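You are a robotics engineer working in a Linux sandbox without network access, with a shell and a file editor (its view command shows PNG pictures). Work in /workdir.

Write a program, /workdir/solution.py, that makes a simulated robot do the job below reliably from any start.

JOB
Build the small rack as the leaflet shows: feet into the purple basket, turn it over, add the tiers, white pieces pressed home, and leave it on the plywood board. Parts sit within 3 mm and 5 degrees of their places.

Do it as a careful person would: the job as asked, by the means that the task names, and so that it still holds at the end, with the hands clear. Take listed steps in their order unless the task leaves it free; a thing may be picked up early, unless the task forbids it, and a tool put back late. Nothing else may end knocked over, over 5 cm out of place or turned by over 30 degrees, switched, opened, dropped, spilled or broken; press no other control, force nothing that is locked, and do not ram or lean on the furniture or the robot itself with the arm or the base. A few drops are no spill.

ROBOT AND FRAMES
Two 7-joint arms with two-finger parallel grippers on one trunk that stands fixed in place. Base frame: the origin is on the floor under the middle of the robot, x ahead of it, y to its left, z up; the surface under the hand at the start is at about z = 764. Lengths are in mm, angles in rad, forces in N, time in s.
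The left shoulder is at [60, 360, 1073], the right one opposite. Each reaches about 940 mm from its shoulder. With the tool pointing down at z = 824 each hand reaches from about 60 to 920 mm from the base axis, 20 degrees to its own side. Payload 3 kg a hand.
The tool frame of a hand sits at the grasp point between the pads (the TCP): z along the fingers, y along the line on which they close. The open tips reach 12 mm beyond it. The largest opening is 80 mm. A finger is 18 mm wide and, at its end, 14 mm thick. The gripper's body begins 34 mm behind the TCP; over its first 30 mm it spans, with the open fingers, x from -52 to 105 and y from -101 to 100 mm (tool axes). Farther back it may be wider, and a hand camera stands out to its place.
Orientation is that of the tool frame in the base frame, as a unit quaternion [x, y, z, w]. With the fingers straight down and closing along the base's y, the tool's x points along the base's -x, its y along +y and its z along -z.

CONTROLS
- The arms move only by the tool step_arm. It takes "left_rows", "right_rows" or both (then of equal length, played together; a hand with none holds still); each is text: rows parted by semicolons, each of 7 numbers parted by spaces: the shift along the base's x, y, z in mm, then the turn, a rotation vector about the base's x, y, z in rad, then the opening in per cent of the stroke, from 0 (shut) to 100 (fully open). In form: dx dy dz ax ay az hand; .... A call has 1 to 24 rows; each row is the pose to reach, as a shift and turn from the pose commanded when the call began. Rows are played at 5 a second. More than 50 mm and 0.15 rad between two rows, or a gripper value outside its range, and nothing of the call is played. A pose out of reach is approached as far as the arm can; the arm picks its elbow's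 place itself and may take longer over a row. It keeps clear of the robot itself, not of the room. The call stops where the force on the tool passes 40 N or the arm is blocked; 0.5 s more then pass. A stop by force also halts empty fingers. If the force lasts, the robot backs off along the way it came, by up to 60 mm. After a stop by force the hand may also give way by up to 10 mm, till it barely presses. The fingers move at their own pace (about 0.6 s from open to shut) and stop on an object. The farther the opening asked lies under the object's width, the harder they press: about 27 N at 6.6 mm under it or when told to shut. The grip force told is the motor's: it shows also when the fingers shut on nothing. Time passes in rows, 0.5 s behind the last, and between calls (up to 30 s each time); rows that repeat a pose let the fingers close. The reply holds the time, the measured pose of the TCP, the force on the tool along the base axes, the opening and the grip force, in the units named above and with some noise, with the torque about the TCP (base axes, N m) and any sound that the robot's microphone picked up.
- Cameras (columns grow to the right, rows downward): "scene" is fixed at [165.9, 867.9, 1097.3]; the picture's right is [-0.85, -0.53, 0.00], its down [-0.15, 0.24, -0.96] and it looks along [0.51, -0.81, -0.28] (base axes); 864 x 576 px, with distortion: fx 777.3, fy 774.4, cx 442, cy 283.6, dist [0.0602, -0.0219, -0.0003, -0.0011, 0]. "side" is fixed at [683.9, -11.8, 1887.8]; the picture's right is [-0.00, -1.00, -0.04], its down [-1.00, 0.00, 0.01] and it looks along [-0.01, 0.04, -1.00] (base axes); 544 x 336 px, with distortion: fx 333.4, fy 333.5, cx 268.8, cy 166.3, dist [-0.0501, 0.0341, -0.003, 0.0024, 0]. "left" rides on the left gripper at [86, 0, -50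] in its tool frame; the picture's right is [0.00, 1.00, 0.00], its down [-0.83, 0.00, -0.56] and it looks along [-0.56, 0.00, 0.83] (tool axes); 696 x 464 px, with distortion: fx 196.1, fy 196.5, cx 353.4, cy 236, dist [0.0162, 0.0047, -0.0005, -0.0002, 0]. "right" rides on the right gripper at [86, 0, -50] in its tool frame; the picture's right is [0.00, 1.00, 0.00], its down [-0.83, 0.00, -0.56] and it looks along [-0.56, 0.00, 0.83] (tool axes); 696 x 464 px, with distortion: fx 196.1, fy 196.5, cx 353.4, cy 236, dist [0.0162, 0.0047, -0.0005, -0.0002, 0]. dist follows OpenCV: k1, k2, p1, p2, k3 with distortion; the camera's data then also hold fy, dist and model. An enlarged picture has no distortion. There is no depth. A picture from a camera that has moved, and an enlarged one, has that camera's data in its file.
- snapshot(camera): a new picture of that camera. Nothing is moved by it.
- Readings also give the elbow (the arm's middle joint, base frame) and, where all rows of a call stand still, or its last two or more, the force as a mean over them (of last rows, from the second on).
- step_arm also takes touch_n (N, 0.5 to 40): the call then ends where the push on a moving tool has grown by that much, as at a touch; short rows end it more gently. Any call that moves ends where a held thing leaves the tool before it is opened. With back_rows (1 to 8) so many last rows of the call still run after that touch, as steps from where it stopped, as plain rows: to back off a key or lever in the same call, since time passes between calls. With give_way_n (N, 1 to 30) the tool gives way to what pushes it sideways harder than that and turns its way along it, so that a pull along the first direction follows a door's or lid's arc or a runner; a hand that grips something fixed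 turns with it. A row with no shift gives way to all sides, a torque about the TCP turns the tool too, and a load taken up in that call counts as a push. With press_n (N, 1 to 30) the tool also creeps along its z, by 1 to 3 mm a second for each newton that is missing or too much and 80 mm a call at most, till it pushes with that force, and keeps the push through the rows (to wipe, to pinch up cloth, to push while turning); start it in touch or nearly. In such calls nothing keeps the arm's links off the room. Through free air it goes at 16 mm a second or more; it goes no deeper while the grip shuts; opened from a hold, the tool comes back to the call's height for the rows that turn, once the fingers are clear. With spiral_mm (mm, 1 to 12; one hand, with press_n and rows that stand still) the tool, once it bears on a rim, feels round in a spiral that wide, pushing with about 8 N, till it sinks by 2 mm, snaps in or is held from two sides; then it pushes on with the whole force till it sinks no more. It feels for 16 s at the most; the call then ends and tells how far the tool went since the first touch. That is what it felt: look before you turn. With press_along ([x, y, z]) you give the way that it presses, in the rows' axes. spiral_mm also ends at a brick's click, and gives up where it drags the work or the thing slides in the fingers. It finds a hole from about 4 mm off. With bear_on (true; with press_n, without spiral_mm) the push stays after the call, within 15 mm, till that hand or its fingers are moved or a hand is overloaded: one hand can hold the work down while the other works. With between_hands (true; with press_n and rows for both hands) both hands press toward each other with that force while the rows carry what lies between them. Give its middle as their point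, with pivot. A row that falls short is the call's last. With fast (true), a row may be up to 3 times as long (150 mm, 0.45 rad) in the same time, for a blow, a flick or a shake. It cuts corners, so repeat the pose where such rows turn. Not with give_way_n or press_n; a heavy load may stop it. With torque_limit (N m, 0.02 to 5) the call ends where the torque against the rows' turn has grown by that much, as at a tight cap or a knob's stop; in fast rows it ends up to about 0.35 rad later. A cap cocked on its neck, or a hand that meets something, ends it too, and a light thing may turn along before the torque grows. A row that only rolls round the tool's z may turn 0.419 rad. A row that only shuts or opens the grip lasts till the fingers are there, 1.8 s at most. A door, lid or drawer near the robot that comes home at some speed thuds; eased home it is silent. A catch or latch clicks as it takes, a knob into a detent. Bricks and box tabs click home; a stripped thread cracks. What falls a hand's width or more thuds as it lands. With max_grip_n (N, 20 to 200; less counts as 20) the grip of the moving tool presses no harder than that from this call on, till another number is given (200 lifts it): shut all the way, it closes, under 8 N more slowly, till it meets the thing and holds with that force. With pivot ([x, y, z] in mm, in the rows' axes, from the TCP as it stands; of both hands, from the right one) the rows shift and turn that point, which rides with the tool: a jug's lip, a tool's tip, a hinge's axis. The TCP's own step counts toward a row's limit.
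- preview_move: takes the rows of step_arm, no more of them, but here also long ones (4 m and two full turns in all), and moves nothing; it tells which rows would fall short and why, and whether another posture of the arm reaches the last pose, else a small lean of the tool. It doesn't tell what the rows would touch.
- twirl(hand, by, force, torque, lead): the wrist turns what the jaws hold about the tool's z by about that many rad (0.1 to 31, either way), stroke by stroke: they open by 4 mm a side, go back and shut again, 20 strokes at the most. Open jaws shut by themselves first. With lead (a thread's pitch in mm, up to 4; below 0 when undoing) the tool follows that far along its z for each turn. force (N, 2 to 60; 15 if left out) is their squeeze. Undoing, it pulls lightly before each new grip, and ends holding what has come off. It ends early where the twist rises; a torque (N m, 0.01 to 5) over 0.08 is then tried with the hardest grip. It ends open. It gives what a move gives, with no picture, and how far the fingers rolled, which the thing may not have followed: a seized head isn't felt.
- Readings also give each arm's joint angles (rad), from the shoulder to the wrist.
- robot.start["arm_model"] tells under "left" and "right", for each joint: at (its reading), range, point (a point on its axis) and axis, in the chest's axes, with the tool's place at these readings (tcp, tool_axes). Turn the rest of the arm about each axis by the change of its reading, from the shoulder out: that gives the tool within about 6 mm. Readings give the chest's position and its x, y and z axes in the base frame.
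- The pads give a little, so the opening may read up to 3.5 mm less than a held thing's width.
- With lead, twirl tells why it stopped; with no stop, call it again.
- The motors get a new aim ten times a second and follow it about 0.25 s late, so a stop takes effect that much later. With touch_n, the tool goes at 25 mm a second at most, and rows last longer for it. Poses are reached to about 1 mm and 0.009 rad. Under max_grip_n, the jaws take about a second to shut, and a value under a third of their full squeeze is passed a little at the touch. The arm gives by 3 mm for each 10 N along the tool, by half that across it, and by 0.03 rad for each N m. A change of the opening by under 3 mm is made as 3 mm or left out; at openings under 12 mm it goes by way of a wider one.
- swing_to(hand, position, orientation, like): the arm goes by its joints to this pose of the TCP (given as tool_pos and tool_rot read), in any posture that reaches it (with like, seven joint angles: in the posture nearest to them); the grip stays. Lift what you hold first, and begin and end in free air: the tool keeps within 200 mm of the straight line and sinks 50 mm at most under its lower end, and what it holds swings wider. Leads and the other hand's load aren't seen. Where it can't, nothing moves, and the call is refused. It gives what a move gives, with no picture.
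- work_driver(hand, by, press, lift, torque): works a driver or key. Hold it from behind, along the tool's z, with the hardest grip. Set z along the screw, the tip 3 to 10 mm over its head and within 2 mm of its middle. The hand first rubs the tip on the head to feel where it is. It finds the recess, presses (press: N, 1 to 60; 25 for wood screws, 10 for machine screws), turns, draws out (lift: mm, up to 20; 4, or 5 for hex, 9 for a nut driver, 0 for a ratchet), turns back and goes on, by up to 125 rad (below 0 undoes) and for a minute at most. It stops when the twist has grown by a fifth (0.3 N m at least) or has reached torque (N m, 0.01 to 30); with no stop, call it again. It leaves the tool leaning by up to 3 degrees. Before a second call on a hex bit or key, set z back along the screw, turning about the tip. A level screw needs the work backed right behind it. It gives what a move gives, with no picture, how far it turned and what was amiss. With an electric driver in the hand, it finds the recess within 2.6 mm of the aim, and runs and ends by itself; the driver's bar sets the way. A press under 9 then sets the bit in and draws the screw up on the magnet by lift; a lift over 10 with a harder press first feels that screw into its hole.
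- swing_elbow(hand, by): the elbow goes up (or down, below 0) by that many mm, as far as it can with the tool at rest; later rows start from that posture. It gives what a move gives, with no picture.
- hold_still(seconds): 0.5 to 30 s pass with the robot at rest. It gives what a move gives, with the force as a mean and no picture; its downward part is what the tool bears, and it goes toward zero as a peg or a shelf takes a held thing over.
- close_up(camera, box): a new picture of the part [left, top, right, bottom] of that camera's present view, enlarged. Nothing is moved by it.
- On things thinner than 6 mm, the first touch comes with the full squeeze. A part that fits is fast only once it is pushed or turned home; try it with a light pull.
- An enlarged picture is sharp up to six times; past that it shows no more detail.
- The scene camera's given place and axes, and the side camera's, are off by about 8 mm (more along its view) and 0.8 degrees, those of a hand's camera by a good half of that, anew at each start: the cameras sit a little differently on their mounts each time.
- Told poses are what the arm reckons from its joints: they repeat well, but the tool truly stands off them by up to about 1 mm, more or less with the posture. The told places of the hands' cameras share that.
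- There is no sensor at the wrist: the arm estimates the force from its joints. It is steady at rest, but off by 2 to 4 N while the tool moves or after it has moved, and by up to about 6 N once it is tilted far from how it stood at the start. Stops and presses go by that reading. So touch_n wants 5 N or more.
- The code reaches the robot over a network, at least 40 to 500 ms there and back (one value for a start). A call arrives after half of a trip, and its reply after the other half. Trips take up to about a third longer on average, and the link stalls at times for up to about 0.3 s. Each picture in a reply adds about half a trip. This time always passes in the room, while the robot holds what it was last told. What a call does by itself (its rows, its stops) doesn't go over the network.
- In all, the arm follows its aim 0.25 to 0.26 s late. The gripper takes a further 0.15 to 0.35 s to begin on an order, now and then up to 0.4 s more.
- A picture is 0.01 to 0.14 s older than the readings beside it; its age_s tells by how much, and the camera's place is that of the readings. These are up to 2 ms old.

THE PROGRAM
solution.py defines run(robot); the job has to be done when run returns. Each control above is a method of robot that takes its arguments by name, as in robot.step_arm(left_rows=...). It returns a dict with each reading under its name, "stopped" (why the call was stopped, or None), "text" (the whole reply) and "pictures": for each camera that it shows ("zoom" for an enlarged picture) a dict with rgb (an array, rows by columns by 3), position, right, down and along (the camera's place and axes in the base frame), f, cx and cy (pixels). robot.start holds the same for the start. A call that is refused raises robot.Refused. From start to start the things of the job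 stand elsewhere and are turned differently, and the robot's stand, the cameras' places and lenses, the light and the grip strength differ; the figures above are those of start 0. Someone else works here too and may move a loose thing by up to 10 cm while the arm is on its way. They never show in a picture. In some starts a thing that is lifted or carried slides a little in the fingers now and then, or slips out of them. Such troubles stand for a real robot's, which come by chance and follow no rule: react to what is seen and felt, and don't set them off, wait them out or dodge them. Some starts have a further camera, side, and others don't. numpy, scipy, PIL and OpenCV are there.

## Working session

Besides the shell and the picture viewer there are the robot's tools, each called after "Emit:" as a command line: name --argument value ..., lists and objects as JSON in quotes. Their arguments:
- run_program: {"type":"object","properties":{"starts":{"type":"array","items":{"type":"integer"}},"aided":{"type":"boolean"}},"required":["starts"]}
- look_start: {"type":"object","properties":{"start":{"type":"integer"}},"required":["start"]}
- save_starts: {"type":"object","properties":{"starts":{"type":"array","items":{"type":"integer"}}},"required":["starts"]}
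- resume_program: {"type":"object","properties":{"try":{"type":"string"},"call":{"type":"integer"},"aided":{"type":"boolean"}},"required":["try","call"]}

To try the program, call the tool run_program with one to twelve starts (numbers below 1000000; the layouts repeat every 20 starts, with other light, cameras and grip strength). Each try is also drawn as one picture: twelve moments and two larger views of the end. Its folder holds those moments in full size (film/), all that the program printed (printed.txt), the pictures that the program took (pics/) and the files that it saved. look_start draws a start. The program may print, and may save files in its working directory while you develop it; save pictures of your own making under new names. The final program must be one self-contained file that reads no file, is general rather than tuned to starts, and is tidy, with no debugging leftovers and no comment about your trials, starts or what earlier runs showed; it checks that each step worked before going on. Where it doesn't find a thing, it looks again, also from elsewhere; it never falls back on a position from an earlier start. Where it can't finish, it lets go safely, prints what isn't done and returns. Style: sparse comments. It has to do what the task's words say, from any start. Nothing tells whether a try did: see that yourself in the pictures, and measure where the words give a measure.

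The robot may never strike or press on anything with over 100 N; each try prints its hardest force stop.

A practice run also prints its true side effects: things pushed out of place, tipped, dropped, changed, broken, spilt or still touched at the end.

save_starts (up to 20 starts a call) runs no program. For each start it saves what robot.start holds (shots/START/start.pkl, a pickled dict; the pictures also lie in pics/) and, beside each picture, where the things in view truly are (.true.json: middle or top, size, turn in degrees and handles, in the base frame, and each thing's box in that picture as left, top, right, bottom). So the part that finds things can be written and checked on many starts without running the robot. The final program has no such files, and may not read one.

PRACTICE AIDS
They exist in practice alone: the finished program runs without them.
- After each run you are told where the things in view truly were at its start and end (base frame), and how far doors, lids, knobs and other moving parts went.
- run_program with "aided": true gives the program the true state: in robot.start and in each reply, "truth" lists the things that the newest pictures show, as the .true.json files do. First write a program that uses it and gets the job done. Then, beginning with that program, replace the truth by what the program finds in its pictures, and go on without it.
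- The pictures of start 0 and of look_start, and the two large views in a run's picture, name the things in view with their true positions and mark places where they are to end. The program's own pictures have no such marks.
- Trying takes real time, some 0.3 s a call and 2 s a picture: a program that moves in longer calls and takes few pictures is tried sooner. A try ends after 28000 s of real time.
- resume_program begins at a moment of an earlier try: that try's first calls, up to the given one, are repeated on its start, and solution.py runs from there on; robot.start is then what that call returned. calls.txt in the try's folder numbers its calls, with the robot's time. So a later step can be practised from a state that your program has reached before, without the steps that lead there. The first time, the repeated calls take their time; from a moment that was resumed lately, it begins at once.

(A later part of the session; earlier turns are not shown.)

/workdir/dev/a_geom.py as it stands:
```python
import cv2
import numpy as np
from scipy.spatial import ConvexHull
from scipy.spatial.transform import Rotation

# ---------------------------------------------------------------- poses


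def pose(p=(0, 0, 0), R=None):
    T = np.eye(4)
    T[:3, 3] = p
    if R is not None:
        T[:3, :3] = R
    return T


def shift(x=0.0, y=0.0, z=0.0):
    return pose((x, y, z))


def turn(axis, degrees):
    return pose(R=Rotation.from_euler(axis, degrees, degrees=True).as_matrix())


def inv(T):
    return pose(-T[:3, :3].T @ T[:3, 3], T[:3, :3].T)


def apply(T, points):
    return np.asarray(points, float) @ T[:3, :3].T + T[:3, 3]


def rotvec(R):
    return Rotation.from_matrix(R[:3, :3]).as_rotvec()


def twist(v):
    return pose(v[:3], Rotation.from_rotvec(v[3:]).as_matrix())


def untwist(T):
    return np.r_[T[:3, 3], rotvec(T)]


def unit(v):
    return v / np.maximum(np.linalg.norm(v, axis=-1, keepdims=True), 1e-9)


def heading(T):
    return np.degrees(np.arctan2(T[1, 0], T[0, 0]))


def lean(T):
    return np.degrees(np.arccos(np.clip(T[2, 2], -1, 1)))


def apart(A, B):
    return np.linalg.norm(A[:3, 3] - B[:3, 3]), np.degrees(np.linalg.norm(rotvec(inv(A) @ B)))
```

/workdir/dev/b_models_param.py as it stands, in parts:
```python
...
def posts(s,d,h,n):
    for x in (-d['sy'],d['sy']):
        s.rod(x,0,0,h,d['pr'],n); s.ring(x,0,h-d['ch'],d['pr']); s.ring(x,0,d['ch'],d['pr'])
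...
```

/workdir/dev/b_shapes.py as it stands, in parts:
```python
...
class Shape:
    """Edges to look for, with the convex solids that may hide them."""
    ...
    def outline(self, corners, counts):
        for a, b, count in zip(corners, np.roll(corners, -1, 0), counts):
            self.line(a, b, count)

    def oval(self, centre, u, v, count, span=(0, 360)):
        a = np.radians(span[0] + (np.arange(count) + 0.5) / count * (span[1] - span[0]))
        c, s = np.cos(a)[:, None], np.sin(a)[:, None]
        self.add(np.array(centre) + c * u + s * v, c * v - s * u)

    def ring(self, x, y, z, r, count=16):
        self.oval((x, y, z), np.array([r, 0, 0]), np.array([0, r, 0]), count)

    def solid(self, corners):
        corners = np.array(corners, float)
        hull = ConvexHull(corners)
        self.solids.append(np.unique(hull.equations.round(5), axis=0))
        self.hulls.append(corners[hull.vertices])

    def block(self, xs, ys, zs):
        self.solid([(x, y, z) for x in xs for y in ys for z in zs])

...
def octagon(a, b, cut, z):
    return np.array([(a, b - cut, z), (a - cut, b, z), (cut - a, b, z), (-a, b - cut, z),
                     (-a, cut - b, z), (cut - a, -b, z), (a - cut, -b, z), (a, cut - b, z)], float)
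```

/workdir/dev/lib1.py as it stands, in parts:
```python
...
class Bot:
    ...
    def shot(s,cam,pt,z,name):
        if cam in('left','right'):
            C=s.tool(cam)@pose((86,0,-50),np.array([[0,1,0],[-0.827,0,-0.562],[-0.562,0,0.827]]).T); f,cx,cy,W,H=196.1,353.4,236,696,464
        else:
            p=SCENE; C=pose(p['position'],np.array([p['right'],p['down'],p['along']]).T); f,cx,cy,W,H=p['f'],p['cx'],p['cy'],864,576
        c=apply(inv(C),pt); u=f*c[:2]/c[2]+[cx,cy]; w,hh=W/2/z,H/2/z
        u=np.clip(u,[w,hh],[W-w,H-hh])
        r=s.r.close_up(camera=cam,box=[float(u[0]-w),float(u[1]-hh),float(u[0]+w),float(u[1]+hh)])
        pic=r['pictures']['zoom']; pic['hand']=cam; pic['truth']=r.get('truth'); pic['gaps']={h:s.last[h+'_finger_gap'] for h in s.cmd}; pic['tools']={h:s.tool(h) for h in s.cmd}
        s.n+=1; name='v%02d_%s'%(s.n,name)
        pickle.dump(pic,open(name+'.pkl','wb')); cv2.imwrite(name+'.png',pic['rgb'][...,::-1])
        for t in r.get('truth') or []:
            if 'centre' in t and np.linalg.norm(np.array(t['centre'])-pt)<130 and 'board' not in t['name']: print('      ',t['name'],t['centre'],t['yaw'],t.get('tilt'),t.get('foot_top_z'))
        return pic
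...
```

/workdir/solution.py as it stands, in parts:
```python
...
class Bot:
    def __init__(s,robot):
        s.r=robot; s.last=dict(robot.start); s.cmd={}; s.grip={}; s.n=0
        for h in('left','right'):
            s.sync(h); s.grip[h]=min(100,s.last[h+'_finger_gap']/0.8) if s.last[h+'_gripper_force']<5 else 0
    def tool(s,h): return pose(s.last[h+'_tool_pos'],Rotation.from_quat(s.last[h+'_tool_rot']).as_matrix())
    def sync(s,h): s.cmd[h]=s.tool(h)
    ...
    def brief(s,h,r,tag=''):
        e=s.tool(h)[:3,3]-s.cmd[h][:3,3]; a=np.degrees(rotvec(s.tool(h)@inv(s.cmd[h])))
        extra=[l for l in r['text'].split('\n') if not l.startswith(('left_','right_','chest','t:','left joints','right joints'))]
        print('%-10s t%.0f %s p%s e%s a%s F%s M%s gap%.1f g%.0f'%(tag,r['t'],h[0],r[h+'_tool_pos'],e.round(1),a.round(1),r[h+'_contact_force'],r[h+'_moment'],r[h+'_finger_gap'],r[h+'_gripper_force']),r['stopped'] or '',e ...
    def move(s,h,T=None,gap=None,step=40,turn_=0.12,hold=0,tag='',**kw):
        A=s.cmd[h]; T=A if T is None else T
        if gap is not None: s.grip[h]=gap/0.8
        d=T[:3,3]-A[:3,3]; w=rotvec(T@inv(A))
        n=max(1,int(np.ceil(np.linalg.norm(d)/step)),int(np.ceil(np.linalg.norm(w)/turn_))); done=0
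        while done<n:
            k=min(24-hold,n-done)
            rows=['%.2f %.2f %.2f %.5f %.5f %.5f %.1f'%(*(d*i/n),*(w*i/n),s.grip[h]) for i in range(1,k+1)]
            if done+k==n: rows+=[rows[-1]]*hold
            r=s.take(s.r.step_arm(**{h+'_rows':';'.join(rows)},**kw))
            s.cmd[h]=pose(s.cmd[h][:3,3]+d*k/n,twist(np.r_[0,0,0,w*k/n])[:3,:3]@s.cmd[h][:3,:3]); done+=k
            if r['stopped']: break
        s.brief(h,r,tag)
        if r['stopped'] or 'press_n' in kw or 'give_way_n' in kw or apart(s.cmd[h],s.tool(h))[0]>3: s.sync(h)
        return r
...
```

View /workdir/tmp/m1.png

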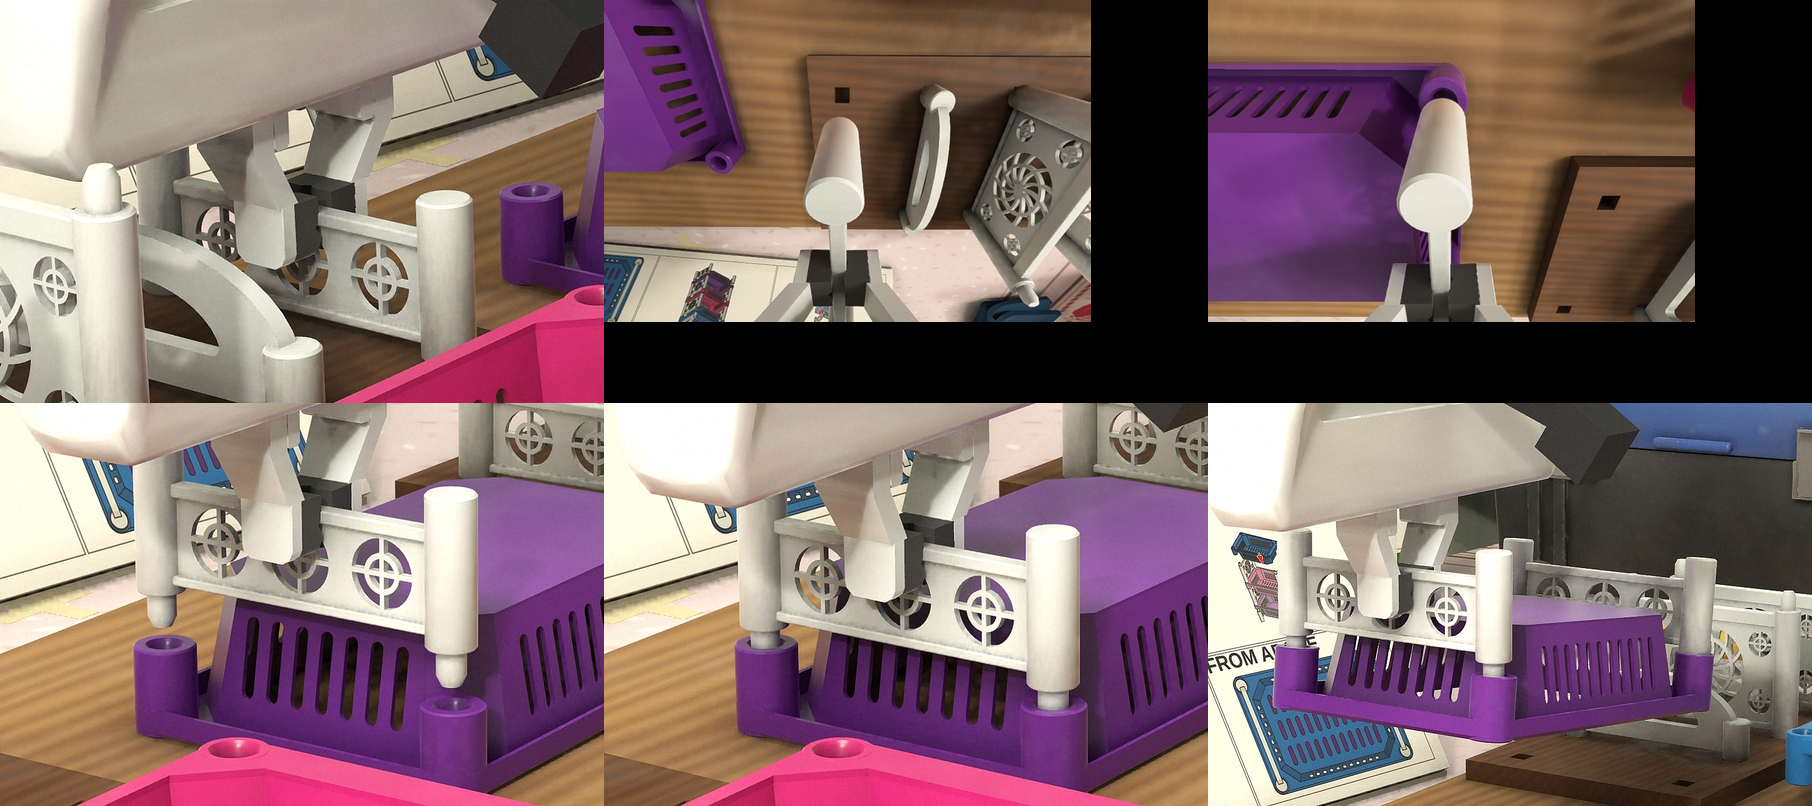

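```bash
cd /workdir; cat > dev/b_models.py <<'EOF'


EX, EY, EZ = np.eye(3)
SOCKET_X, SOCKET_Y = 85.0, 52.0
BOSS, TUB, PEG = 27.0, 46.0, 11.0
POST = {"foot": 45.0, "side": 75.0, "handle": 22.0}
RAIL = {"foot": 34.0, "side": 72.0, "handle": 44.0}


def basket_shape():
    """Origin in the middle of the rim's top, x along the basket, z out of it."""
    s = Shape()
    for i in (-1, 1):
        for j in (-1, 1):
            x, y = i * SOCKET_X, j * SOCKET_Y
            s.rod(x, y, -BOSS, 0, 9.35, 5)
            s.ring(x, y, 0, 6.6)
            s.ring(x, y, -BOSS, 5.65, 12)
            s.ring(x, y, 0.3 - BOSS, 9.3)
            outward = np.degrees(np.arctan2(j, i))
            s.oval((x, y, -0.4), 9.35 * EX, 9.35 * EY, 8, (outward - 70, outward + 70))
        for z in (-2.0, -9.0):
            s.line((-76, 60 * i, z), (76, 60 * i, z), 24)
            s.line((93 * i, -43, z), (93 * i, 43, z), 16)
    mouth, floor = octagon(77.9, 53.9, 16.8, 0), octagon(72.2, 48.05, 14.5, -TUB)
    s.outline(mouth, [3, 18, 3, 12] * 2)
    s.outline(floor, [3, 18, 3, 12] * 2)
    s.solid(np.vstack([octagon(80, 56, 17, -0.01), floor]))
    s.solid(np.vstack([octagon(93, 60, 8, -2), octagon(93, 60, 8, -9), octagon(91, 58, 8, 0)]))
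    return s


def piece_shape(kind):
    """Origin midway between the shoulders of the lower pegs, x along the piece, z up its posts."""
    s = Shape()
    post, rail = POST[kind], RAIL[kind]
    for x in (-SOCKET_Y, SOCKET_Y):
        s.rod(x, 0, 0, post, 7.55, int(post / 5))
        s.ring(x, 0, 0.6, 7.55)
        s.ring(x, 0, post - 0.6, 7.55)
        s.rod(x, 0, -7, 0, 4.4, 3)
        s.ring(x, 0, 0.2 - PEG, 2.9, 8)
        if kind == "side":
            s.rod(x, 0, post, post + 7, 4.4, 3)
            s.ring(x, 0, post + PEG - 0.2, 2.9, 8)
    if kind == "handle":
        arch = [(51.2 * np.cos(a), 17.2 + 26.8 * np.sin(a)) for a in np.linspace(0, np.pi, 13)]
        s.solid([(x, y, z) for x, z in arch + [(-45, 3.9), (45, 3.9)] for y in (-3.05, 3.05)])
        for y in (-3.05, 3.05):
            s.oval((0, y, 17.2), 51.2 * EX, 26.8 * EZ, 24, (18, 162))
            s.oval((0, y, 15.7), 29.4 * EX, 16.2 * EZ, 12, (20, 160))
            s.line((-43, y, 3.9), (43, y, 3.9), 16)
            s.line((-24, y, 15.1), (24, y, 15.1), 8)
        return s
    s.block((-45, 45), (-1.25, 1.25), (3.3, rail))
    s.block((-45, 45), (-3, 3), (rail - (7 if kind == "side" else 4), rail))
    s.block((-45, 45), (-3, 3), (3.3, 5.8))
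    windows = [(x, 18.1, 10.4, 8) for x in (-29, 0, 29)]
    if kind == "side":
        windows = [(0, 36.1, 24.8, 20)] + [(x, z, 7.4, 4) for x in (-35, 35) for z in (19, 53)]
    for j in (-1, 1):
        s.line((-43, 3 * j, rail), (43, 3 * j, rail), 16)
        s.line((-43, 3 * j, 3.3), (43, 3 * j, 3.3), 16)
        for x, z, r, count in windows:
            s.oval((x, 1.25 * j, z), r * EX, r * EZ, count)
    return s


def hand_shape(gap):
    s = Shape()
    for j in (-1, 1):
        inner = j * max(gap / 2 - 0.3, 0)
        s.block((-10.5, 10.5), (inner, inner + j * 15.5), (-14, 13.5))
        s.solid([(x, inner + j * y, z) for x in (-12, 12) for y, z in ((1, -10), (16, -6), (1, -36), (30, -36))])
    s.block((-33, 33), (-103, 103), (-130, -33))
    return s


def stand_shape():
    s = Shape()
    s.block((-64, 64), (-14, 14), (-PEG - 1, 0.2))
    return s


SHAPES = {"basket": basket_shape(), **{kind: piece_shape(kind) for kind in POST}}
STAND = stand_shape()
EOF
cat > dev/c_vision.py <<'EOF'


# ---------------------------------------------------------------- fitting shapes to pictures


class Body:
    """Rigid group of shapes; its pose is in the base frame, or in the tool frame of the hand that holds it."""

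    def __init__(self, members, T, hand=None, name=""):
        self.members = [(members, np.eye(4))] if isinstance(members, Shape) else members
        self.T, self.hand, self.name = T, hand, name

    def world(self, tools):
        return self.T if self.hand is None else tools[self.hand] @ self.T

    def hides(self, view, points):
        T, hidden = self.world(view.tools), np.zeros(len(points), bool)
        for shape, place in self.members:
            back = inv(T @ place)
            hidden |= shape.hides(apply(back, view.eye), apply(back, points))
        return hidden

    def edges(self, view):
        T, points, tangents = self.world(view.tools), [], []
        for shape, place in self.members:
            p, t = shape.edges(apply(inv(T @ place), view.eye))
            points.append(apply(place, p))
            tangents.append(t @ place[:3, :3].T)
        return np.vstack(points), np.vstack(tangents)

    def corners(self):
        return np.vstack([apply(place, hull) for shape, place in self.members for hull in shape.hulls])


class Lens:
    """A camera's data as told, and the correction of its mount."""

    def __init__(self, picture, tool=None):
        self.picture = {key: value for key, value in picture.items() if key != "rgb"}
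        self.size = np.array(picture["rgb"].shape[1::-1], float)
        self.mount = None if tool is None else inv(tool) @ told_pose(picture)
        self.fix = np.eye(4)


def told_pose(picture):
    u, _, vt = np.linalg.svd(np.array([picture["right"], picture["down"], picture["along"]], float).T)
    return pose(picture["position"], u @ vt)


def pixels(picture, points):
    """Picture positions of points given in the camera's axes."""
    x, y = (points[..., i] / np.maximum(points[..., 2], 1e-3) for i in (0, 1))
    if picture.get("dist") is not None:
        k1, k2, p1, p2, k3 = picture["dist"]
        r2 = np.minimum(x * x + y * y, 8.0)
        radial = 1 + r2 * (k1 + r2 * (k2 + r2 * k3))
        x, y = (x * radial + 2 * p1 * x * y + p2 * (r2 + 2 * x * x),
                y * radial + 2 * p2 * x * y + p1 * (r2 + 2 * y * y))
    return np.stack([picture["f"] * x + picture["cx"], picture.get("fy", picture["f"]) * y + picture["cy"]], -1)


def sample(image, uv, outside=0.0):
    uv = np.clip(uv, -1e4, 1e4).astype(np.float32)
    return cv2.remap(image, uv[..., 0], uv[..., 1], cv2.INTER_LINEAR, borderValue=(outside,) * 4)


class View:
    def __init__(self, picture, lens, tools, gaps):
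        self.picture, self.lens, self.tools = picture, lens, tools
        self.rgb = picture["rgb"]
        self.told = told_pose(picture)
        self.hands = [Body(hand_shape(gaps[hand]), tools[hand]) for hand in tools]
        rgb = cv2.GaussianBlur(self.rgb.astype(np.float32), (0, 0), 0.8)
        total = rgb.sum(2) + 40
        self.features = np.dstack([1.5 * np.sqrt(total / 765), (rgb[..., 0] - rgb[..., 1]) / total,
                                   (rgb[..., 2] - rgb[..., 1]) / total])
        self.ridges = {}

    @property
    def T(self):
        return self.told @ self.lens.fix

    @property
    def eye(self):
        return self.T[:3, 3]

    def project(self, points):
        return pixels(self.picture, apply(inv(self.T), points))

    def covers(self, points, border=3):
        local = apply(inv(self.T), points)
        uv = pixels(self.picture, local)
        size = np.array(self.rgb.shape[1::-1])
        return (local[..., 2] > 15) & np.all((uv > border) & (uv < size - 1 - border), -1)

    def visible_edges(self, body, others):
        """The body's edge points in sight (in its own frame) and their normals in the picture."""
        points, tangents = body.edges(self)
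        T = body.world(self.tools)
        keep = np.nonzero(self.covers(apply(T, points)))[0]
        for blocker in [body] + [b for b in others if b is not body] + self.hands:
            if len(keep):
                keep = keep[~blocker.hides(self, apply(T, points[keep]))]
        points, tangents = points[keep], tangents[keep]
        along = self.project(apply(T, points + 0.3 * tangents)) - self.project(apply(T, points))
        return points, unit(along)[:, ::-1] * [1, -1]

    def contrast(self, uv, normals, reach):
        """Places and strengths of the picture's edges along each normal."""
        steps = np.arange(-reach - 1, reach + 1.01, 0.5)
        line = sample(self.features, uv[:, None] + steps[None, :, None] * normals[:, None], np.nan)
        g = np.nan_to_num(np.linalg.norm(line[:, 2:] - line[:, :-2], axis=2))
        before, at, after = g[:, :-2], g[:, 1:-1], g[:, 2:]
        peak = (at > before) & (at >= after) & (before > 0) & (after > 0)
        place = steps[2:-2] + np.clip(0.25 * (before - after) / np.minimum(before - 2 * at + after, -1e-9), -0.5, 0.5)
        return place, peak * at ** 2 / (at ** 2 + 0.03 ** 2)

    def ridge_maps(self, blur):
        """Edge strength for eight directions, spread by so many pixels."""
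        blur = float(np.clip(round(blur), 1, 6))
        if blur not in self.ridges:
            dx, dy = (cv2.Sobel(self.features, cv2.CV_32F, *d, scale=1 / 8) for d in ((1, 0), (0, 1)))
            xx, xy, yy = (dx * dx).sum(2), (dx * dy).sum(2), (dy * dy).sum(2)
            maps = []
            for a in np.arange(8) * np.pi / 4:
                g = np.maximum((xx - yy) * np.float32(np.cos(a)) + 2 * xy * np.float32(np.sin(a)) - 0.5 * (xx + yy), 0)
                g = g / (xx + yy + 0.03 ** 2)
                maps.append(cv2.GaussianBlur(g, (0, 0), blur) - cv2.blur(g, (int(8 * blur) + 5,) * 2))
            self.ridges[blur] = np.array(maps)
        return self.ridges[blur]


def grid(**ranges):
    """Pose offsets: for each named axis (x, y, z in mm; rx, ry, rz in degrees) a reach and a step."""
    axes = [np.arange(-ranges[k][0], ranges[k][0] + 1e-6, ranges[k][1]) if k in ranges else np.zeros(1)
            for k in ("x", "y", "z", "rx", "ry", "rz")]
    return np.stack(np.meshgrid(*axes, indexing="ij"), -1).reshape(-1, 6) * np.r_[1, 1, 1, [np.pi / 180] * 3]


def search(views, body, others, offsets, blur_mm=1.0):
    """Moves the body to the offset at which most of its edges meet edges of the pictures."""
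    turns = Rotation.from_rotvec(offsets[:, 3:]).as_matrix().astype(np.float32)
    score = np.zeros(len(offsets))
    for view in views:
        points, normals = view.visible_edges(body, others)
        if len(points) < 10:
            continue
        stride = 1 + len(points) // 260
        points, normals = points[::stride].astype(np.float32), normals[::stride]
        local = inv(view.T) @ body.world(view.tools)
        maps = view.ridge_maps(blur_mm * view.picture["f"] / np.median(apply(local, points)[:, 2]))
        bins = np.round(np.arctan2(normals[:, 1], normals[:, 0]) * 8 / np.pi).astype(int) % 8
        for k in range(0, len(offsets), 2000):
            moved = points @ turns[k:k + 2000].transpose(0, 2, 1) + offsets[k:k + 2000, None, :3]
            u, v = np.moveaxis(np.round(pixels(view.picture, apply(local, moved))), -1, 0)
            inside = (u >= 0) & (v >= 0) & (u < maps.shape[2]) & (v < maps.shape[1])
            found = maps[bins, np.where(inside, v, 0).astype(int), np.where(inside, u, 0).astype(int)]
            score[k:k + 2000] += (found * inside).sum(1) * stride
    body.T = body.T @ twist(offsets[score.argmax()])


def fit(views, bodies, spreads, others=(), lenses=(), widths=(4.0, 2.5, 1.5, 1.0)):
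    """Adjusts the bodies' poses (and the lenses' mounts) till their edges lie on those of the pictures.

    A spread says how far each axis (mm, degrees) is expected to change. Returns for each body and view
    how many edge points were in sight and how many of them met an edge."""
    others = list(bodies) + [b for b in others if b not in bodies]
    starts = [b.T for b in bodies] + [np.eye(4)] * len(lenses)
    spread = np.array(list(spreads) + [(5, 5, 5, 0.5, 0.5, 0.5)] * len(lenses), float)
    prior = 0.25 / (spread * np.r_[1, 1, 1, [np.pi / 180] * 3]).ravel() ** 2
    tally = np.zeros((len(bodies), len(views), 2))
    for width in widths:
        matches = []
        for i, body in enumerate(bodies):
            for j, view in enumerate(views):
                points, normals = view.visible_edges(body, others)
                if len(points) >= 5:
                    uv = view.project(apply(body.world(view.tools), points))
                    matches.append((i, j, points, normals, uv, *view.contrast(uv, normals, round(3 * width + 1))))
        for _ in range(3):
            now = [b.T for b in bodies] + [lens.fix for lens in lenses]
            H = np.diag(prior)
            pull = -prior * np.concatenate([untwist(inv(a) @ b) for a, b in zip(starts, now)])
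            for i, j, points, normals, uv, place, strength in matches:
                view = views[j]
                local = inv(view.T) @ bodies[i].world(view.tools)
                seen = apply(local, points)
                miss = place - ((pixels(view.picture, seen) - uv) * normals).sum(1)[:, None]
                vote = strength * np.exp(-0.5 * (miss / (1.3 * width)) ** 2)
                best = (np.arange(len(points)), vote.argmax(1))
                miss, weight = miss[best], vote[best] / (1 + (miss[best] / width) ** 2)
                tally[i, j] = len(points), ((np.abs(miss) < 1.3) & (strength[best] > 0.15)).sum()
                slope = np.c_[normals, -(normals * seen[:, :2]).sum(1) / seen[:, 2]] * view.picture["f"] / seen[:, 2:]
                J = np.zeros((len(points), len(prior)))
                own = slope @ local[:3, :3]
                J[:, 6 * i:6 * i + 6] = np.c_[own, np.cross(points, own)]
                if view.lens in lenses:
                    k = 6 * (len(bodies) + lenses.index(view.lens))
                    J[:, k:k + 6] = -np.c_[slope, np.cross(seen, slope)]
                H = H + 0.2 * J.T @ (J * weight[:, None])
                pull = pull + 0.2 * J.T @ (weight * miss)
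            step = np.linalg.solve(H, pull).reshape(-1, 6)
            for body, v in zip(bodies, step):
                body.T = body.T @ twist(v)
            for lens, v in zip(lenses, step[len(bodies):]):
                lens.fix = lens.fix @ twist(v)
    return tally


def match(tally):
    """Share of the edge points in sight that met an edge."""
    return tally[..., 1].sum() / max(tally[..., 0].sum(), 40)
EOF
cat > dev/dbg.py <<'EOF'
def overlay(view,bodies,others=(),scale=1.5):
    im=cv2.resize(view.rgb[...,::-1],None,fx=scale,fy=scale,interpolation=cv2.INTER_CUBIC)
    for b in bodies:
        pts,n=view.visible_edges(b,list(bodies)+list(others))
        if len(pts)==0: continue
        uv=view.project(apply(b.world(view.tools),pts)); pl,st=view.contrast(uv,n,3)
        ok=((np.abs(pl)<1.3)&(st>0.15)).any(1)
        for a,g in zip(uv,ok): cv2.circle(im,tuple(int(v) for v in ((a+.5)*scale-.5)*16),int(13*scale),(0,255,0) if g else (0,0,255),-1,cv2.LINE_AA,4)
    return im
def show(T):
    e=Rotation.from_matrix(T[:3,:3]).as_euler('ZYX',degrees=True)
    return '[%.1f %.1f %.1f | %.1f %.1f %.1f]'%(*T[:3,3],*e)
EOF
cat > dev/test1.py <<'EOF'
import sys,pickle,glob,time
for f in ('a_geom','b_shapes','b_models','c_vision','dbg'): exec(open(f'/workdir/dev/{f}.py').read())
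np.set_printoptions(suppress=True,precision=2,linewidth=150)
st=pickle.load(open('/workdir/shots/0/start.pkl','rb'))
lens=Lens(st['pictures']['left'])
def load(i):
    p=pickle.load(open(glob.glob('/workdir/runs/004_start0/v%02d*.pkl'%i)[0],'rb'))
    return View(p,lens,{'left':pose(*p['tool'])},{'left':80})
V=[load(i) for i in range(16)]
pink=shift(597,335,818)@turn('z',90); pur=shift(705,60,772)@turn('z',90)@turn('x',180)
for T,ids in [(pink,[0,1,2,3,4]),(pink,[2,3,4]),(pink,[1,2,3]),(pink,[1,2,3,4]),(pur,[5,6,7,8,9]),(pur,[7,8,9])]:
    lens.fix=np.eye(4); t=time.time()
    b=Body(SHAPES['basket'],T@shift(3,-2,0)); vs=[V[i] for i in ids]
    search(vs,b,[],grid(x=(9,1.5),y=(9,1.5),z=(4,2),rz=(2,1)),1.5)
    ta=fit(vs,[b],[(10,10,10,.5,.5,5)],lenses=[lens],widths=(12,8,6,4,2.5,1.5,1))
    print(ids,untwist(lens.fix)*[1,1,1,1e3,1e3,1e3],show(b.T),ta[0,:,1]/ta[0,:,0],'%.1fs'%(time.time()-t))
lens.fix=twist([3.2,1.6,-1.68,-.0019,.0028,-.003])
ims=[]
for n,kind,h in [('v02_held','foot','left'),('v03_near','foot','left')]:
    p=pickle.load(open('/workdir/runs/005_start0/%s.pkl'%n,'rb'))
    v=View(p,lens,p['tools'],p['gaps'])
    b=Body(SHAPES[kind],shift(0,0,34)@turn('y',180),h)
    t=time.time()
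    search([v],b,[],grid(x=(4,1),y=(2,1),z=(4,2),rx=(3,1.5),ry=(4,2)))
    ta=fit([v],[b],[(4,1,4,3,4,1)]); print(show(b.T),match(ta),time.time()-t)
    q=Body(SHAPES['basket'],pur); ta=fit([v],[q],[(3,3,.5,.2,.2,2)],[b]); print(show(q.T),match(ta))
    ims.append(overlay(v,[b,q],scale=1.3))
cv2.imwrite('/workdir/tmp/m1.png',np.hstack(ims))
EOF
python3 dev/test1.py
```

```text
[0, 1, 2, 3, 4] [ 2.86  1.98 -2.04 -2.05  4.53 -8.05] [597.3 335.0 818.7 | 90.3 0.1 0.0] [0.66 0.91 0.73 0.75 0.69] 0.5s
[2, 3, 4] [-0.55  1.77  2.68  6.81  4.75  7.2 ] [600.9 332.0 814.6 | 89.7 -0.5 0.4] [0.41 0.57 0.71] 0.1s
[1, 2, 3] [ 3.45  2.12 -1.86 -1.35  2.28 -5.07] [597.4 334.9 818.6 | 90.1 0.0 0.1] [0.92 0.68 0.73] 0.2s
[1, 2, 3, 4] [ 2.7   2.25 -2.1  -0.96  5.28 -8.64] [597.4 335.0 818.7 | 90.4 0.1 0.1] [0.91 0.73 0.74 0.69] 0.2s
[5, 6, 7, 8, 9] [ 2.77  2.09 -1.74 -0.26  4.71 -3.37] [705.0 59.9 772.0 | 90.0 -0.0 -179.9] [0.94 0.9  0.81 0.98 0.85] 0.5s
[7, 8, 9] [ 2.85  2.05 -1.86  0.07  4.46 -4.53] [705.0 59.8 771.9 | 90.1 0.0 -179.9] [0.82 0.97 0.87] 0.2s
[-0.3 0.5 33.8 | 180.0 -0.1 -179.5] 0.9137931034482759 0.057366371154785156
[705.1 59.9 772.1 | 90.0 -0.0 -180.0] 0.8105263157894737
[0.1 0.0 34.0 | 179.9 -0.2 -179.6] 0.9074074074074074 0.06059718132019043
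[704.8 59.8 772.0 | 90.1 -0.1 -179.8] 0.96875
```

View /workdir/tmp/m1.png

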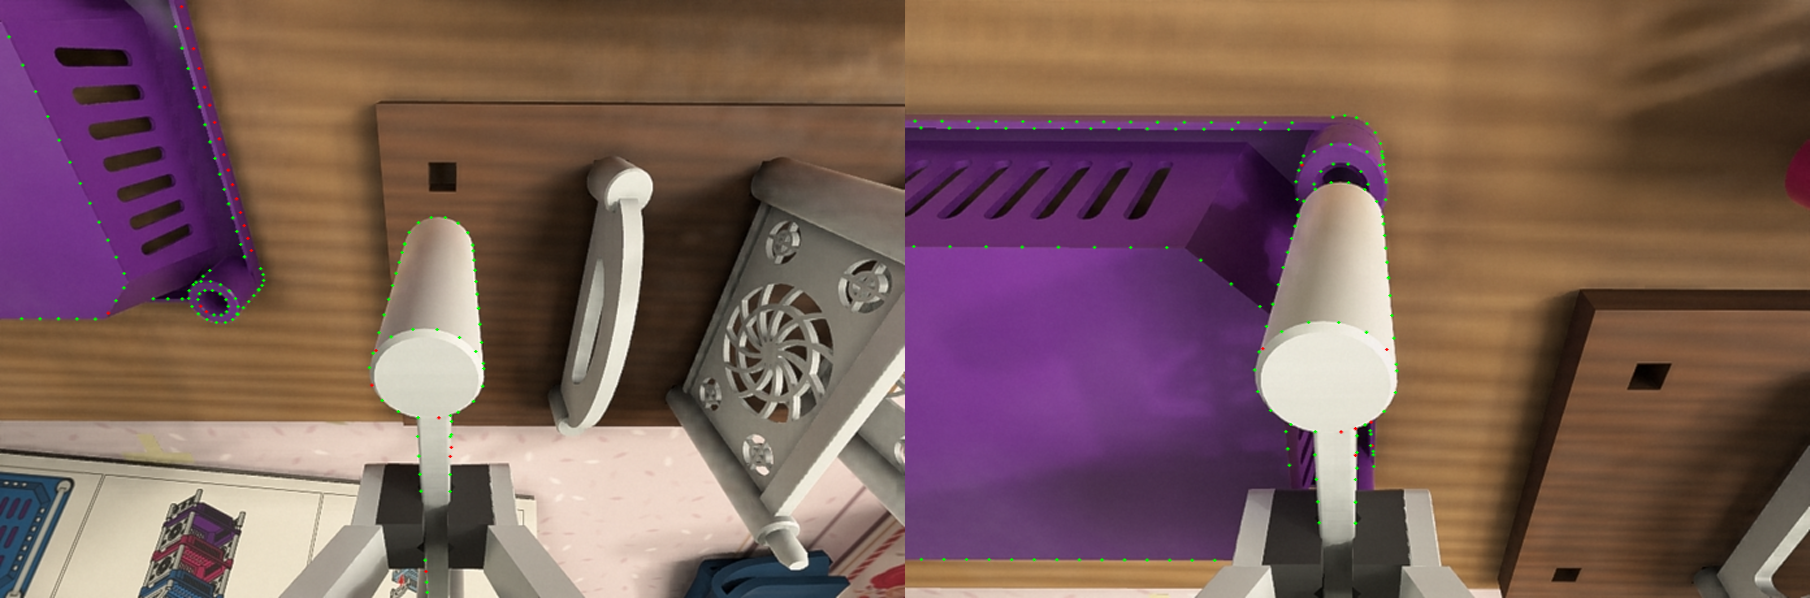

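```bash
cd /workdir; cat > dev/d_arms.py <<'EOF'


# ---------------------------------------------------------------- arms and cameras

HANDS = ("left", "right")
SIDE = {"left": 1, "right": -1}
OTHER = {"left": "right", "right": "left"}
DOWN = turn("y", 180)


class Trouble(Exception):
    pass


def blend(A, B, share):
    R = Rotation.from_rotvec(share * rotvec(B @ inv(A))).as_matrix() @ A[:3, :3]
    return pose(A[:3, 3] + share * (B[:3, 3] - A[:3, 3]), R)


def subdivide(start, path, step, swing):
    rows = []
    for A, B in zip([start] + path, path):
        distance, angle = apart(A, B)
        count = max(1, int(np.ceil(distance / step)), int(np.ceil(angle / swing)))
        rows += [blend(A, B, (k + 1) / count) for k in range(count)]
    return rows


class Arms:
    def __init__(self, robot):
        self.robot = robot
        self.now = dict(robot.start)
        self.aim = self.tools()
        self.opening = {hand: self.gap(hand) for hand in HANDS}
        self.heard = ""
        chest = np.array(self.now["chest position"])
        self.shoulder = {hand: chest + robot.start["arm_model"][hand]["point"][0] for hand in HANDS}
        self.lenses = {name: Lens(picture, self.tool(name) if name in HANDS else None)
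                       for name, picture in robot.start["pictures"].items()}

    def tool(self, hand):
        return pose(self.now[hand + "_tool_pos"], Rotation.from_quat(self.now[hand + "_tool_rot"]).as_matrix())

    def tools(self):
        return {hand: self.tool(hand) for hand in HANDS}

    def gap(self, hand):
        return self.now[hand + "_finger_gap"]

    def force(self, hand):
        return np.array(self.now[hand + "_contact_force"])

    def stretch(self, hand, T):
        """Distance from shoulder to wrist that this tool pose needs at the least."""
        reach = T[:3, 3] - 207 * T[:3, 2] - self.shoulder[hand]
        along = reach @ T[:3, 2]
        return np.hypot(along, np.linalg.norm(reach - along * T[:3, 2]) - 88)

    def note(self, reply):
        self.now.update({key: value for key, value in reply.items() if key != "pictures"})
        self.heard += " ".join(line for line in reply["text"].split("\n") if line.startswith("heard"))
        return reply

    def play(self, paths, step=45.0, swing=8.0, rest=1, loaded=False, **options):
        """Moves the hands along their paths; returns why the move was stopped, or None."""
        rows = {hand: subdivide(self.aim[hand], list(path), step, swing) for hand, path in paths.items()}
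        count = max(len(r) for r in rows.values()) + rest
        rows = {hand: r + r[-1:] * (count - len(r)) for hand, r in rows.items()}
        size = int(np.ceil(count / np.ceil(count / 21)))
        for k in range(0, count, size):
            text = {hand + "_rows": ";".join(
                "%.2f %.2f %.2f %.5f %.5f %.5f %.1f" % (*(T[:3, 3] - self.aim[hand][:3, 3]),
                                                        *rotvec(T @ inv(self.aim[hand])),
                                                        np.clip(self.opening[hand] / 0.8, 0, 100))
                for T in r[k:k + size]) for hand, r in rows.items()}
            reply = self.note(self.robot.step_arm(**text, **options))
            stopped = reply["stopped"]
            for hand, r in rows.items():
                self.aim[hand] = r[k:k + size][-1]
                distance, angle = apart(self.aim[hand], self.tool(hand))
                TRACE(self, hand, reply)
                if stopped or (not loaded and (distance > 4 or angle > 2)):
                    self.aim[hand] = self.tool(hand)
                    stopped = stopped or "the %s arm fell short" % hand
            if stopped:
                return stopped
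        return None

    def move(self, hand, *path, **options):
        stopped = self.play({hand: path}, **options)
        if stopped:
            raise Trouble(stopped)

    def jaws(self, hand, opening):
        self.opening[hand] = opening
        self.play({hand: [self.aim[hand]]}, rest=2, loaded=True)

    def view_of(self, camera, picture):
        return View(picture, self.lenses[camera], self.tools(), {hand: self.gap(hand) for hand in HANDS})

    def snapshot(self, camera):
        return SEEN(camera, self.view_of(camera, self.robot.snapshot(camera=camera)["pictures"][camera]))

    def close_up(self, camera, points, most=4.0):
        """An enlarged picture that takes in these points, as far as the camera sees them."""
        lens = self.lenses[camera]
        told = told_pose(lens.picture) if lens.mount is None else self.tool(camera) @ lens.mount
        uv = np.clip(pixels(lens.picture, apply(inv(told @ lens.fix), points)), 0, lens.size)
        half = lens.size / 2 * np.clip(((uv.max(0) - uv.min(0)) / lens.size).max(), 1 / most, 0.8)
        middle = np.clip((uv.max(0) + uv.min(0)) / 2, half, lens.size - half)
        box = [round(float(v), 1) for v in np.r_[middle - half, middle + half]]
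        return SEEN(camera, self.view_of(camera, self.robot.close_up(camera=camera, box=box)["pictures"]["zoom"]))

    def viewpoint(self, hand, target, distance, attitude):
        """Tool pose of this attitude whose camera looks straight at the target."""
        camera = attitude @ self.lenses[hand].mount
        return pose(np.asarray(target) - distance * camera[:3, 2] - camera[:3, 3] + attitude[:3, 3], attitude[:3, :3])
EOF
cat >> dev/dbg.py <<'EOF'
import pickle,time
VERB=[True]; NV=[0]; T00=time.time()
def TRACE(a,h,r):
    extra=[l for l in r['text'].split('\n') if not l.startswith(('left_','right_','chest','t:','left joints','right joints'))]
    if VERB[0] or extra:
        e=a.tool(h)[:3,3]-a.aim[h][:3,3]; an=np.degrees(rotvec(a.tool(h)@inv(a.aim[h])))
        print('   #%d t%.0f %s p%s e%s a%s F%s M%s gap%.1f st%.0f q%s'%(a.robot._n,r['t'],h[0],r[h+'_tool_pos'],e.round(1),an.round(1),r[h+'_contact_force'],np.round(r[h+'_moment'],1),r[h+'_finger_gap'],a.stretch(h,a.tool(h)),np.round(r[h+'_joint angles'],1)),extra or '')
def SEEN(cam,v):
    NV[0]+=1; v.name='v%03d_%s'%(NV[0],cam)
    pickle.dump(dict(picture=v.picture,tools=v.tools,gaps=v.gaps,cam=cam,fix=v.lens.fix),open(v.name+'.pkl','wb'))
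    return v
def DRAW(v,bodies,others=(),tag=''):
    cv2.imwrite(v.name+'_'+tag+'.jpg',overlay(v,bodies,others))
np.set_printoptions(suppress=True,linewidth=200)
EOF
sed -i 's/self.picture, self.lens, self.tools = picture, lens, tools/self.picture, self.lens, self.tools, self.gaps = picture, lens, tools, gaps/' dev/c_vision.py
cat > dev/exp2.py <<'EOF'
def push(a,h,home,limit=33):
    a.heard=''
    a.move(h,shift(z=9)@home,step=2.5,rest=1,loaded=True)
    lat=np.zeros(2)
    for i in range(14):
        e=a.tool(h)[:3,3]-home[:3,3]
        F=a.force(h)
        if F[2]>limit or ('snap' in a.heard and e[2]<1 and F[2]>10): break
        d=np.clip((limit+1.5-F[2])*0.55,1,4)
        st=a.play({h:[shift(-0.8*e[0],-0.8*e[1],-d)@a.aim[h]]},step=2,rest=1,loaded=True)
        if st: break
    print('push end',a.heard,(a.tool(h)[:3,3]-home[:3,3]).round(1))
    a.play({h:[a.tool(h)]},step=8,rest=1,loaded=True)
def place_piece(a,h,kind,P,seat,rack,depth):
    G=shift(z=RAIL[kind]-depth)@DOWN
    a.opening[h]=30
    a.move(h,shift(z=110)@P@G); a.move(h,P@G,step=25)
    a.jaws(h,0); a.move(h,shift(z=14)@P@G,step=7); a.move(h,shift(z=110)@P@G)
    held=Body(SHAPES[kind],inv(G),h)
    a.move(h,pose(np.r_[seat(rack.T)[:2,3],max(a.aim[h][2,3],(seat(rack.T)@G)[2,3]+40)],DOWN[:3,:3]))
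    a.move(h,shift(z=18)@seat(rack.T)@G)
    v=a.close_up(h,apply(a.tool(h),[(70,0,40),(60,0,110),(0,0,0),(20,70,60),(20,-70,60)]))
    search([v],held,[],grid(x=(3,1),y=(2,1),z=(2,2),rx=(3,1.5),ry=(2,2)))
    t1=fit([v],[held],[(4,1,4,3,4,1)],[rack])
    search([v],rack,[held],grid(x=(8,1),y=(8,1),rz=(3,1)))
    t2=fit([v],[rack],[(4,4,.5,.2,.2,2)],[held])
    print(kind,'held',show(held.T),match(t1),'rack',show(rack.T),match(t2)); DRAW(v,[held,rack],tag=kind)
    home=seat(rack.T)@inv(held.T)
    a.move(h,shift(z=14)@home)
    push(a,h,home)
    a.jaws(h,18); a.move(h,shift(z=60)@a.aim[h])
def park(a,h):
    a.move(h,pose(np.r_[a.aim[h][:2,3],max(a.aim[h][2,3],1050)],a.aim[h][:3,:3]),shift(450,SIDE[h]*400,1100)@DOWN)
def truth(a,cam='scene'):
    r=a.robot.snapshot(camera=cam)
    for t in r['truth']:
        if t['name'].startswith(('small','purple','arched')): print('      ',t['name'],t['centre'],t['yaw'],t['tilt'],t['foot_top_z'])
def run(robot):
    a=Arms(robot)
    a.lenses['left'].fix=twist([3.0,1.8,-1.7,-.001,.0035,-.0035])
    blue=Body(SHAPES['basket'],shift(597,-215,818)@turn('z',90)); vs=[]
    for att in (DOWN,turn('z',60)@DOWN,turn('z',-60)@DOWN,turn('y',25)@DOWN,turn('y',-20)@DOWN):
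        a.move('right',a.viewpoint('right',blue.T[:3,3],240,att)); vs.append(a.close_up('right',apply(blue.T,blue.corners()*1.15)))
    ta=fit(vs,[blue],[(.3,.3,.3,.1,.1,.1)],lenses=[a.lenses['right']],widths=(12,8,6,4,2.5,1.5,1))
    print('FIX',untwist(a.lenses['right'].fix),ta[0,:,1]/ta[0,:,0])
    park(a,'right')
    rack=Body(SHAPES['basket'],shift(705,60,772)@turn('z',90)@turn('x',180))
    for h,y,e in (('left',235,1),('right',-115,-1)):
        place=shift(85*e,0,-27)@turn('x',180)@turn('z',-90)
        place_piece(a,h,'foot',shift(765,y,784),lambda T:T@place,rack,0)
        rack.members.append((SHAPES['foot'],place))
        park(a,h)
    truth(a)
    h='left'; G=place@shift(z=RAIL['foot']-1)@DOWN
    a.opening[h]=24
    a.move(h,shift(z=110)@rack.T@G); a.move(h,rack.T@G,step=25); a.jaws(h,0)
    a.move(h,shift(z=20)@a.aim[h],step=7); a.move(h,shift(z=150)@a.aim[h])
    truth(a)
    rack.T=inv(G); rack.hand=h
    A=shift(540,60,1130)@turn('x',-90)@DOWN
    a.move(h,A)
    W=A@rack.T; print('rack',show(W))
    B=min((W@shift(0,j*55.5,-8)@turn('x',j*-9)@turn('z',k)@DOWN for j in(-1,1) for k in (0,180)),key=lambda T:T[0,3]-50*T[2,0])
    print('B',show(B),B)
    a.opening['right']=40
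    a.move('right',B@shift(z=-130))
    v=a.close_up('right',apply(W,rack.corners()*1.15))
    search([v],rack,[],grid(x=(4,2),y=(4,2),z=(12,2),ry=(6,2)),1.5)
    t=fit([v],[rack],[(4,4,8,3,6,3)]); print('in hand',show(rack.T),show(inv(G)),match(t)); DRAW(v,[rack],tag='hand')
    SEEN('scene',a.view_of('scene',robot.snapshot(camera='scene')['pictures']['scene']))
    B=a.tool(h)@rack.T@inv(W)@B
    a.move('right',B@shift(z=-30)); a.move('right',B,step=10)
    a.jaws('right',0); a.jaws('left',30)
    rack.T=inv(a.tool('right'))@a.tool(h)@rack.T; rack.hand='right'
    a.move(h,a.aim[h]@shift(z=-90))
    v=a.snapshot('right'); T0=rack.T
    search([v],rack,[],grid(y=(4,2),z=(4,2),rx=(10,2)),1.5)
    t=fit([v],[rack],[(3,3,3,6,3,3)]); print('in hand',show(rack.T),show(T0),match(t)); DRAW(v,[rack],tag='hand')
    a.move(h,shift(450,400,1100)@DOWN)
    goal=shift(605,50,844)@turn('z',90)
    goal=min((goal,goal@turn('z',180)),key=lambda T:apart(T@inv(rack.T),a.aim['right'])[1])
    a.move('right',shift(z=100)@goal@inv(rack.T))
    v=a.snapshot('right'); t=fit([v],[rack],[(3,3,3,6,3,3)]); print('in hand',show(rack.T),match(t)); DRAW(v,[rack],tag='hand')
    truth(a)
    a.move('right',shift(z=8)@goal@inv(rack.T))
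    print(a.play({'right':[shift(z=-5)@goal@inv(rack.T)]},step=2,touch_n=5))
    a.jaws('right',30); a.move('right',a.aim['right']@shift(z=-70))
    truth(a)
    park(a,'right')
    print('real',time.time()-T00)
EOF
cat dev/a_geom.py dev/b_shapes.py dev/b_models.py dev/c_vision.py dev/d_arms.py dev/dbg.py dev/exp2.py > solution.py
```

```text
(no output)
```

Emit:
run_program --starts '[0]' --aided true

```text
start 0: the program ran to its end; ended at 122 s after 75 calls; force stops 0; side effects: none; picture: runs/006_start0/film.png
truly, at the start (base frame, mm): plywood board top [685.0, 60.0, 772.0], turned -90.0 degrees; purple basket middle [705.0, 60.0, 795.0], turned -90.0 degrees; small pink basket middle [597.0, 335.0, 795.0], turned -90.0 degrees; small blue basket middle [597.0, -215.0, 795.0], turned -90.0 degrees; small foot panel middle [765.0, 235.0, 801.0], turned -90.0 degrees; small foot panel middle [765.0, -115.0, 801.0], turned -90.0 degrees; small side panel middle [765.0, 355.0, 821.0], turned -90.0 degrees; small side panel middle [765.0, -235.0, 821.0], turned -90.0 degrees; small side panel middle [765.0, 415.0, 821.0], turned -90.0 degrees; small side panel middle [765.0, -295.0, 821.0], turned -90.0 degrees; arched handle middle [765.0, 295.0, 800.0], turned -90.0 degrees; arched handle middle [765.0, -175.0, 800.0], turned -90.0 degrees; rack parts board middle [685.0, 60.0, 774.0], turned -90.0 degrees
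truly, at the end (base frame, mm): plywood board top [685.0, 60.0, 772.0], turned -90.0 degrees; purple basket middle [607.0, 51.0, 821.0], turned 90.0 degrees; small pink basket middle [597.0, 335.0, 795.0], turned -90.0 degrees; small blue basket middle [597.0, -215.0, 795.0], turned -90.0 degrees; small foot panel middle [608.0, -34.0, 800.0], turned 90.0 degrees; small foot panel middle [606.0, 136.0, 800.0], turned 90.0 degrees; small side panel middle [765.0, 355.0, 821.0], turned -90.0 degrees; small side panel middle [765.0, -235.0, 821.0], turned -90.0 degrees; small side panel middle [765.0, 415.0, 821.0], turned -90.0 degrees; small side panel middle [765.0, -295.0, 821.0], turned -90.0 degrees; arched handle middle [765.0, 295.0, 800.0], turned -90.0 degrees; arched handle middle [765.0, -175.0, 800.0], turned -90.0 degrees
et [597.0, -215.0, 795.0] -90.0 0 [772.0, 818.0]
       small foot panel [606.0, -35.0, 896.0] 90.0 180 [868.0, 924.0]
       small foot panel [606.0, 135.0, 896.0] 90.0 179 [868.0, 925.0]
       small side panel [765.0, 355.0, 821.0] -90.0 0 [773.0, 869.0]
       small side panel [765.0, -235.0, 821.0] -90.0 0 [773.0, 869.0]
       small side panel [765.0, 415.0, 821.0] -90.0 0 [773.0, 869.0]
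       small side panel [765.0, -295.0, 821.0] -90.0 0 [773.0, 869.0]
       arched handle [765.0, 295.0, 800.0] -90.0 0 [773.0, 827.0]
       arched handle [765.0, -175.0, 800.0] -90.0 0 [773.0, 827.0]
   #71 t112 r p[549.9, 50.1, 840.0] e[-0.3 -0.  -0.7] a[0.1 0.1 0.1] F[-1.7, -2.1, 1.2] M[0.1 0.  0.1] gap9.1 st526 q[ 1.5  0.8 -0.8  1.9  0.7  0.6  1.9] 
   #72 t114 r p[550.1, 51.1, 837.0] e[-0.1  1.   9.3] a[0.1 0.3 0.1] F[-0.8, -2.9, 1.6] M[0.2 0.1 0.1] gap9.1 st528 q[ 1.5  0.8 -0.8  1.9  0.7  0.6  1.9] ["stopped in row 4 (right hand): the force on the tool changed by as much as was asked; the commanded pose now lies on the row's line, as far along as the tool got"]
stopped in row 4 (right hand): the force on the tool changed by as much as was asked; the commanded pose now lies on the row's line, as far along as the tool got
   #73 t116 r p[550.0, 51.0, 837.0] e[-0.1 -0.1  0. ] a[ 0.  -0.2  0. ] F[-1.0, -2.9, 1.6] M[0.2 0.  0.1] gap30.1 st527 q[ 1.5  0.8 -0.8  1.9  0.7  0.6  1.9] 
   #74 t117 r p[537.5, 51.1, 905.7] e[ 0.1 -0.9 -0.1] a[ 0.1 -0.1  0. ] F[-2.1, -2.6, 0.0] M[ 0.3 -0.2  0.2] gap30.1 st517 q[ 1.6  0.7 -0.9  2.   0.6  0.7  1.9] 
       purple basket [607.0, 51.0, 821.0] 90.0 0 [798.0, 844.0]
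       small pink basket [597.0, 335.0, 795.0] -90.0 0 [772.0, 818.0]
       small blue basket [597.0, -215.0, 795.0] -90.0 0 [772.0, 818.0]
       small foot panel [608.0, -34.0, 800.0] 90.0 180 [772.0, 828.0]
       small foot panel [606.0, 136.0, 800.0] 90.0 179 [772.0, 828.0]
       small side panel [765.0, 355.0, 821.0] -90.0 0 [773.0, 869.0]
       small side panel [765.0, -235.0, 821.0] -90.0 0 [773.0, 869.0]
       small side panel [765.0, 415.0, 821.0] -90.0 0 [773.0, 869.0]
       small side panel [765.0, -295.0, 821.0] -90.0 0 [773.0, 869.0]
       arched handle [765.0, 295.0, 800.0] -90.0 0 [773.0, 827.0]
       arched handle [765.0, -175.0, 800.0] -90.0 0 [773.0, 827.0]
   #76 t122 r p[449.5, -400.9, 1099.8] e[-0.5 -0.9 -0.2] a[0.5 0.  0.1] F[-1.2, -1.1, 0.3] M[ 0.1 -0.   0.1] gap30.1 st384 q[ 2.3  0.6 -2.5  2.5  0.4  1.2 -0.5] 
real 148.09695506095886
```

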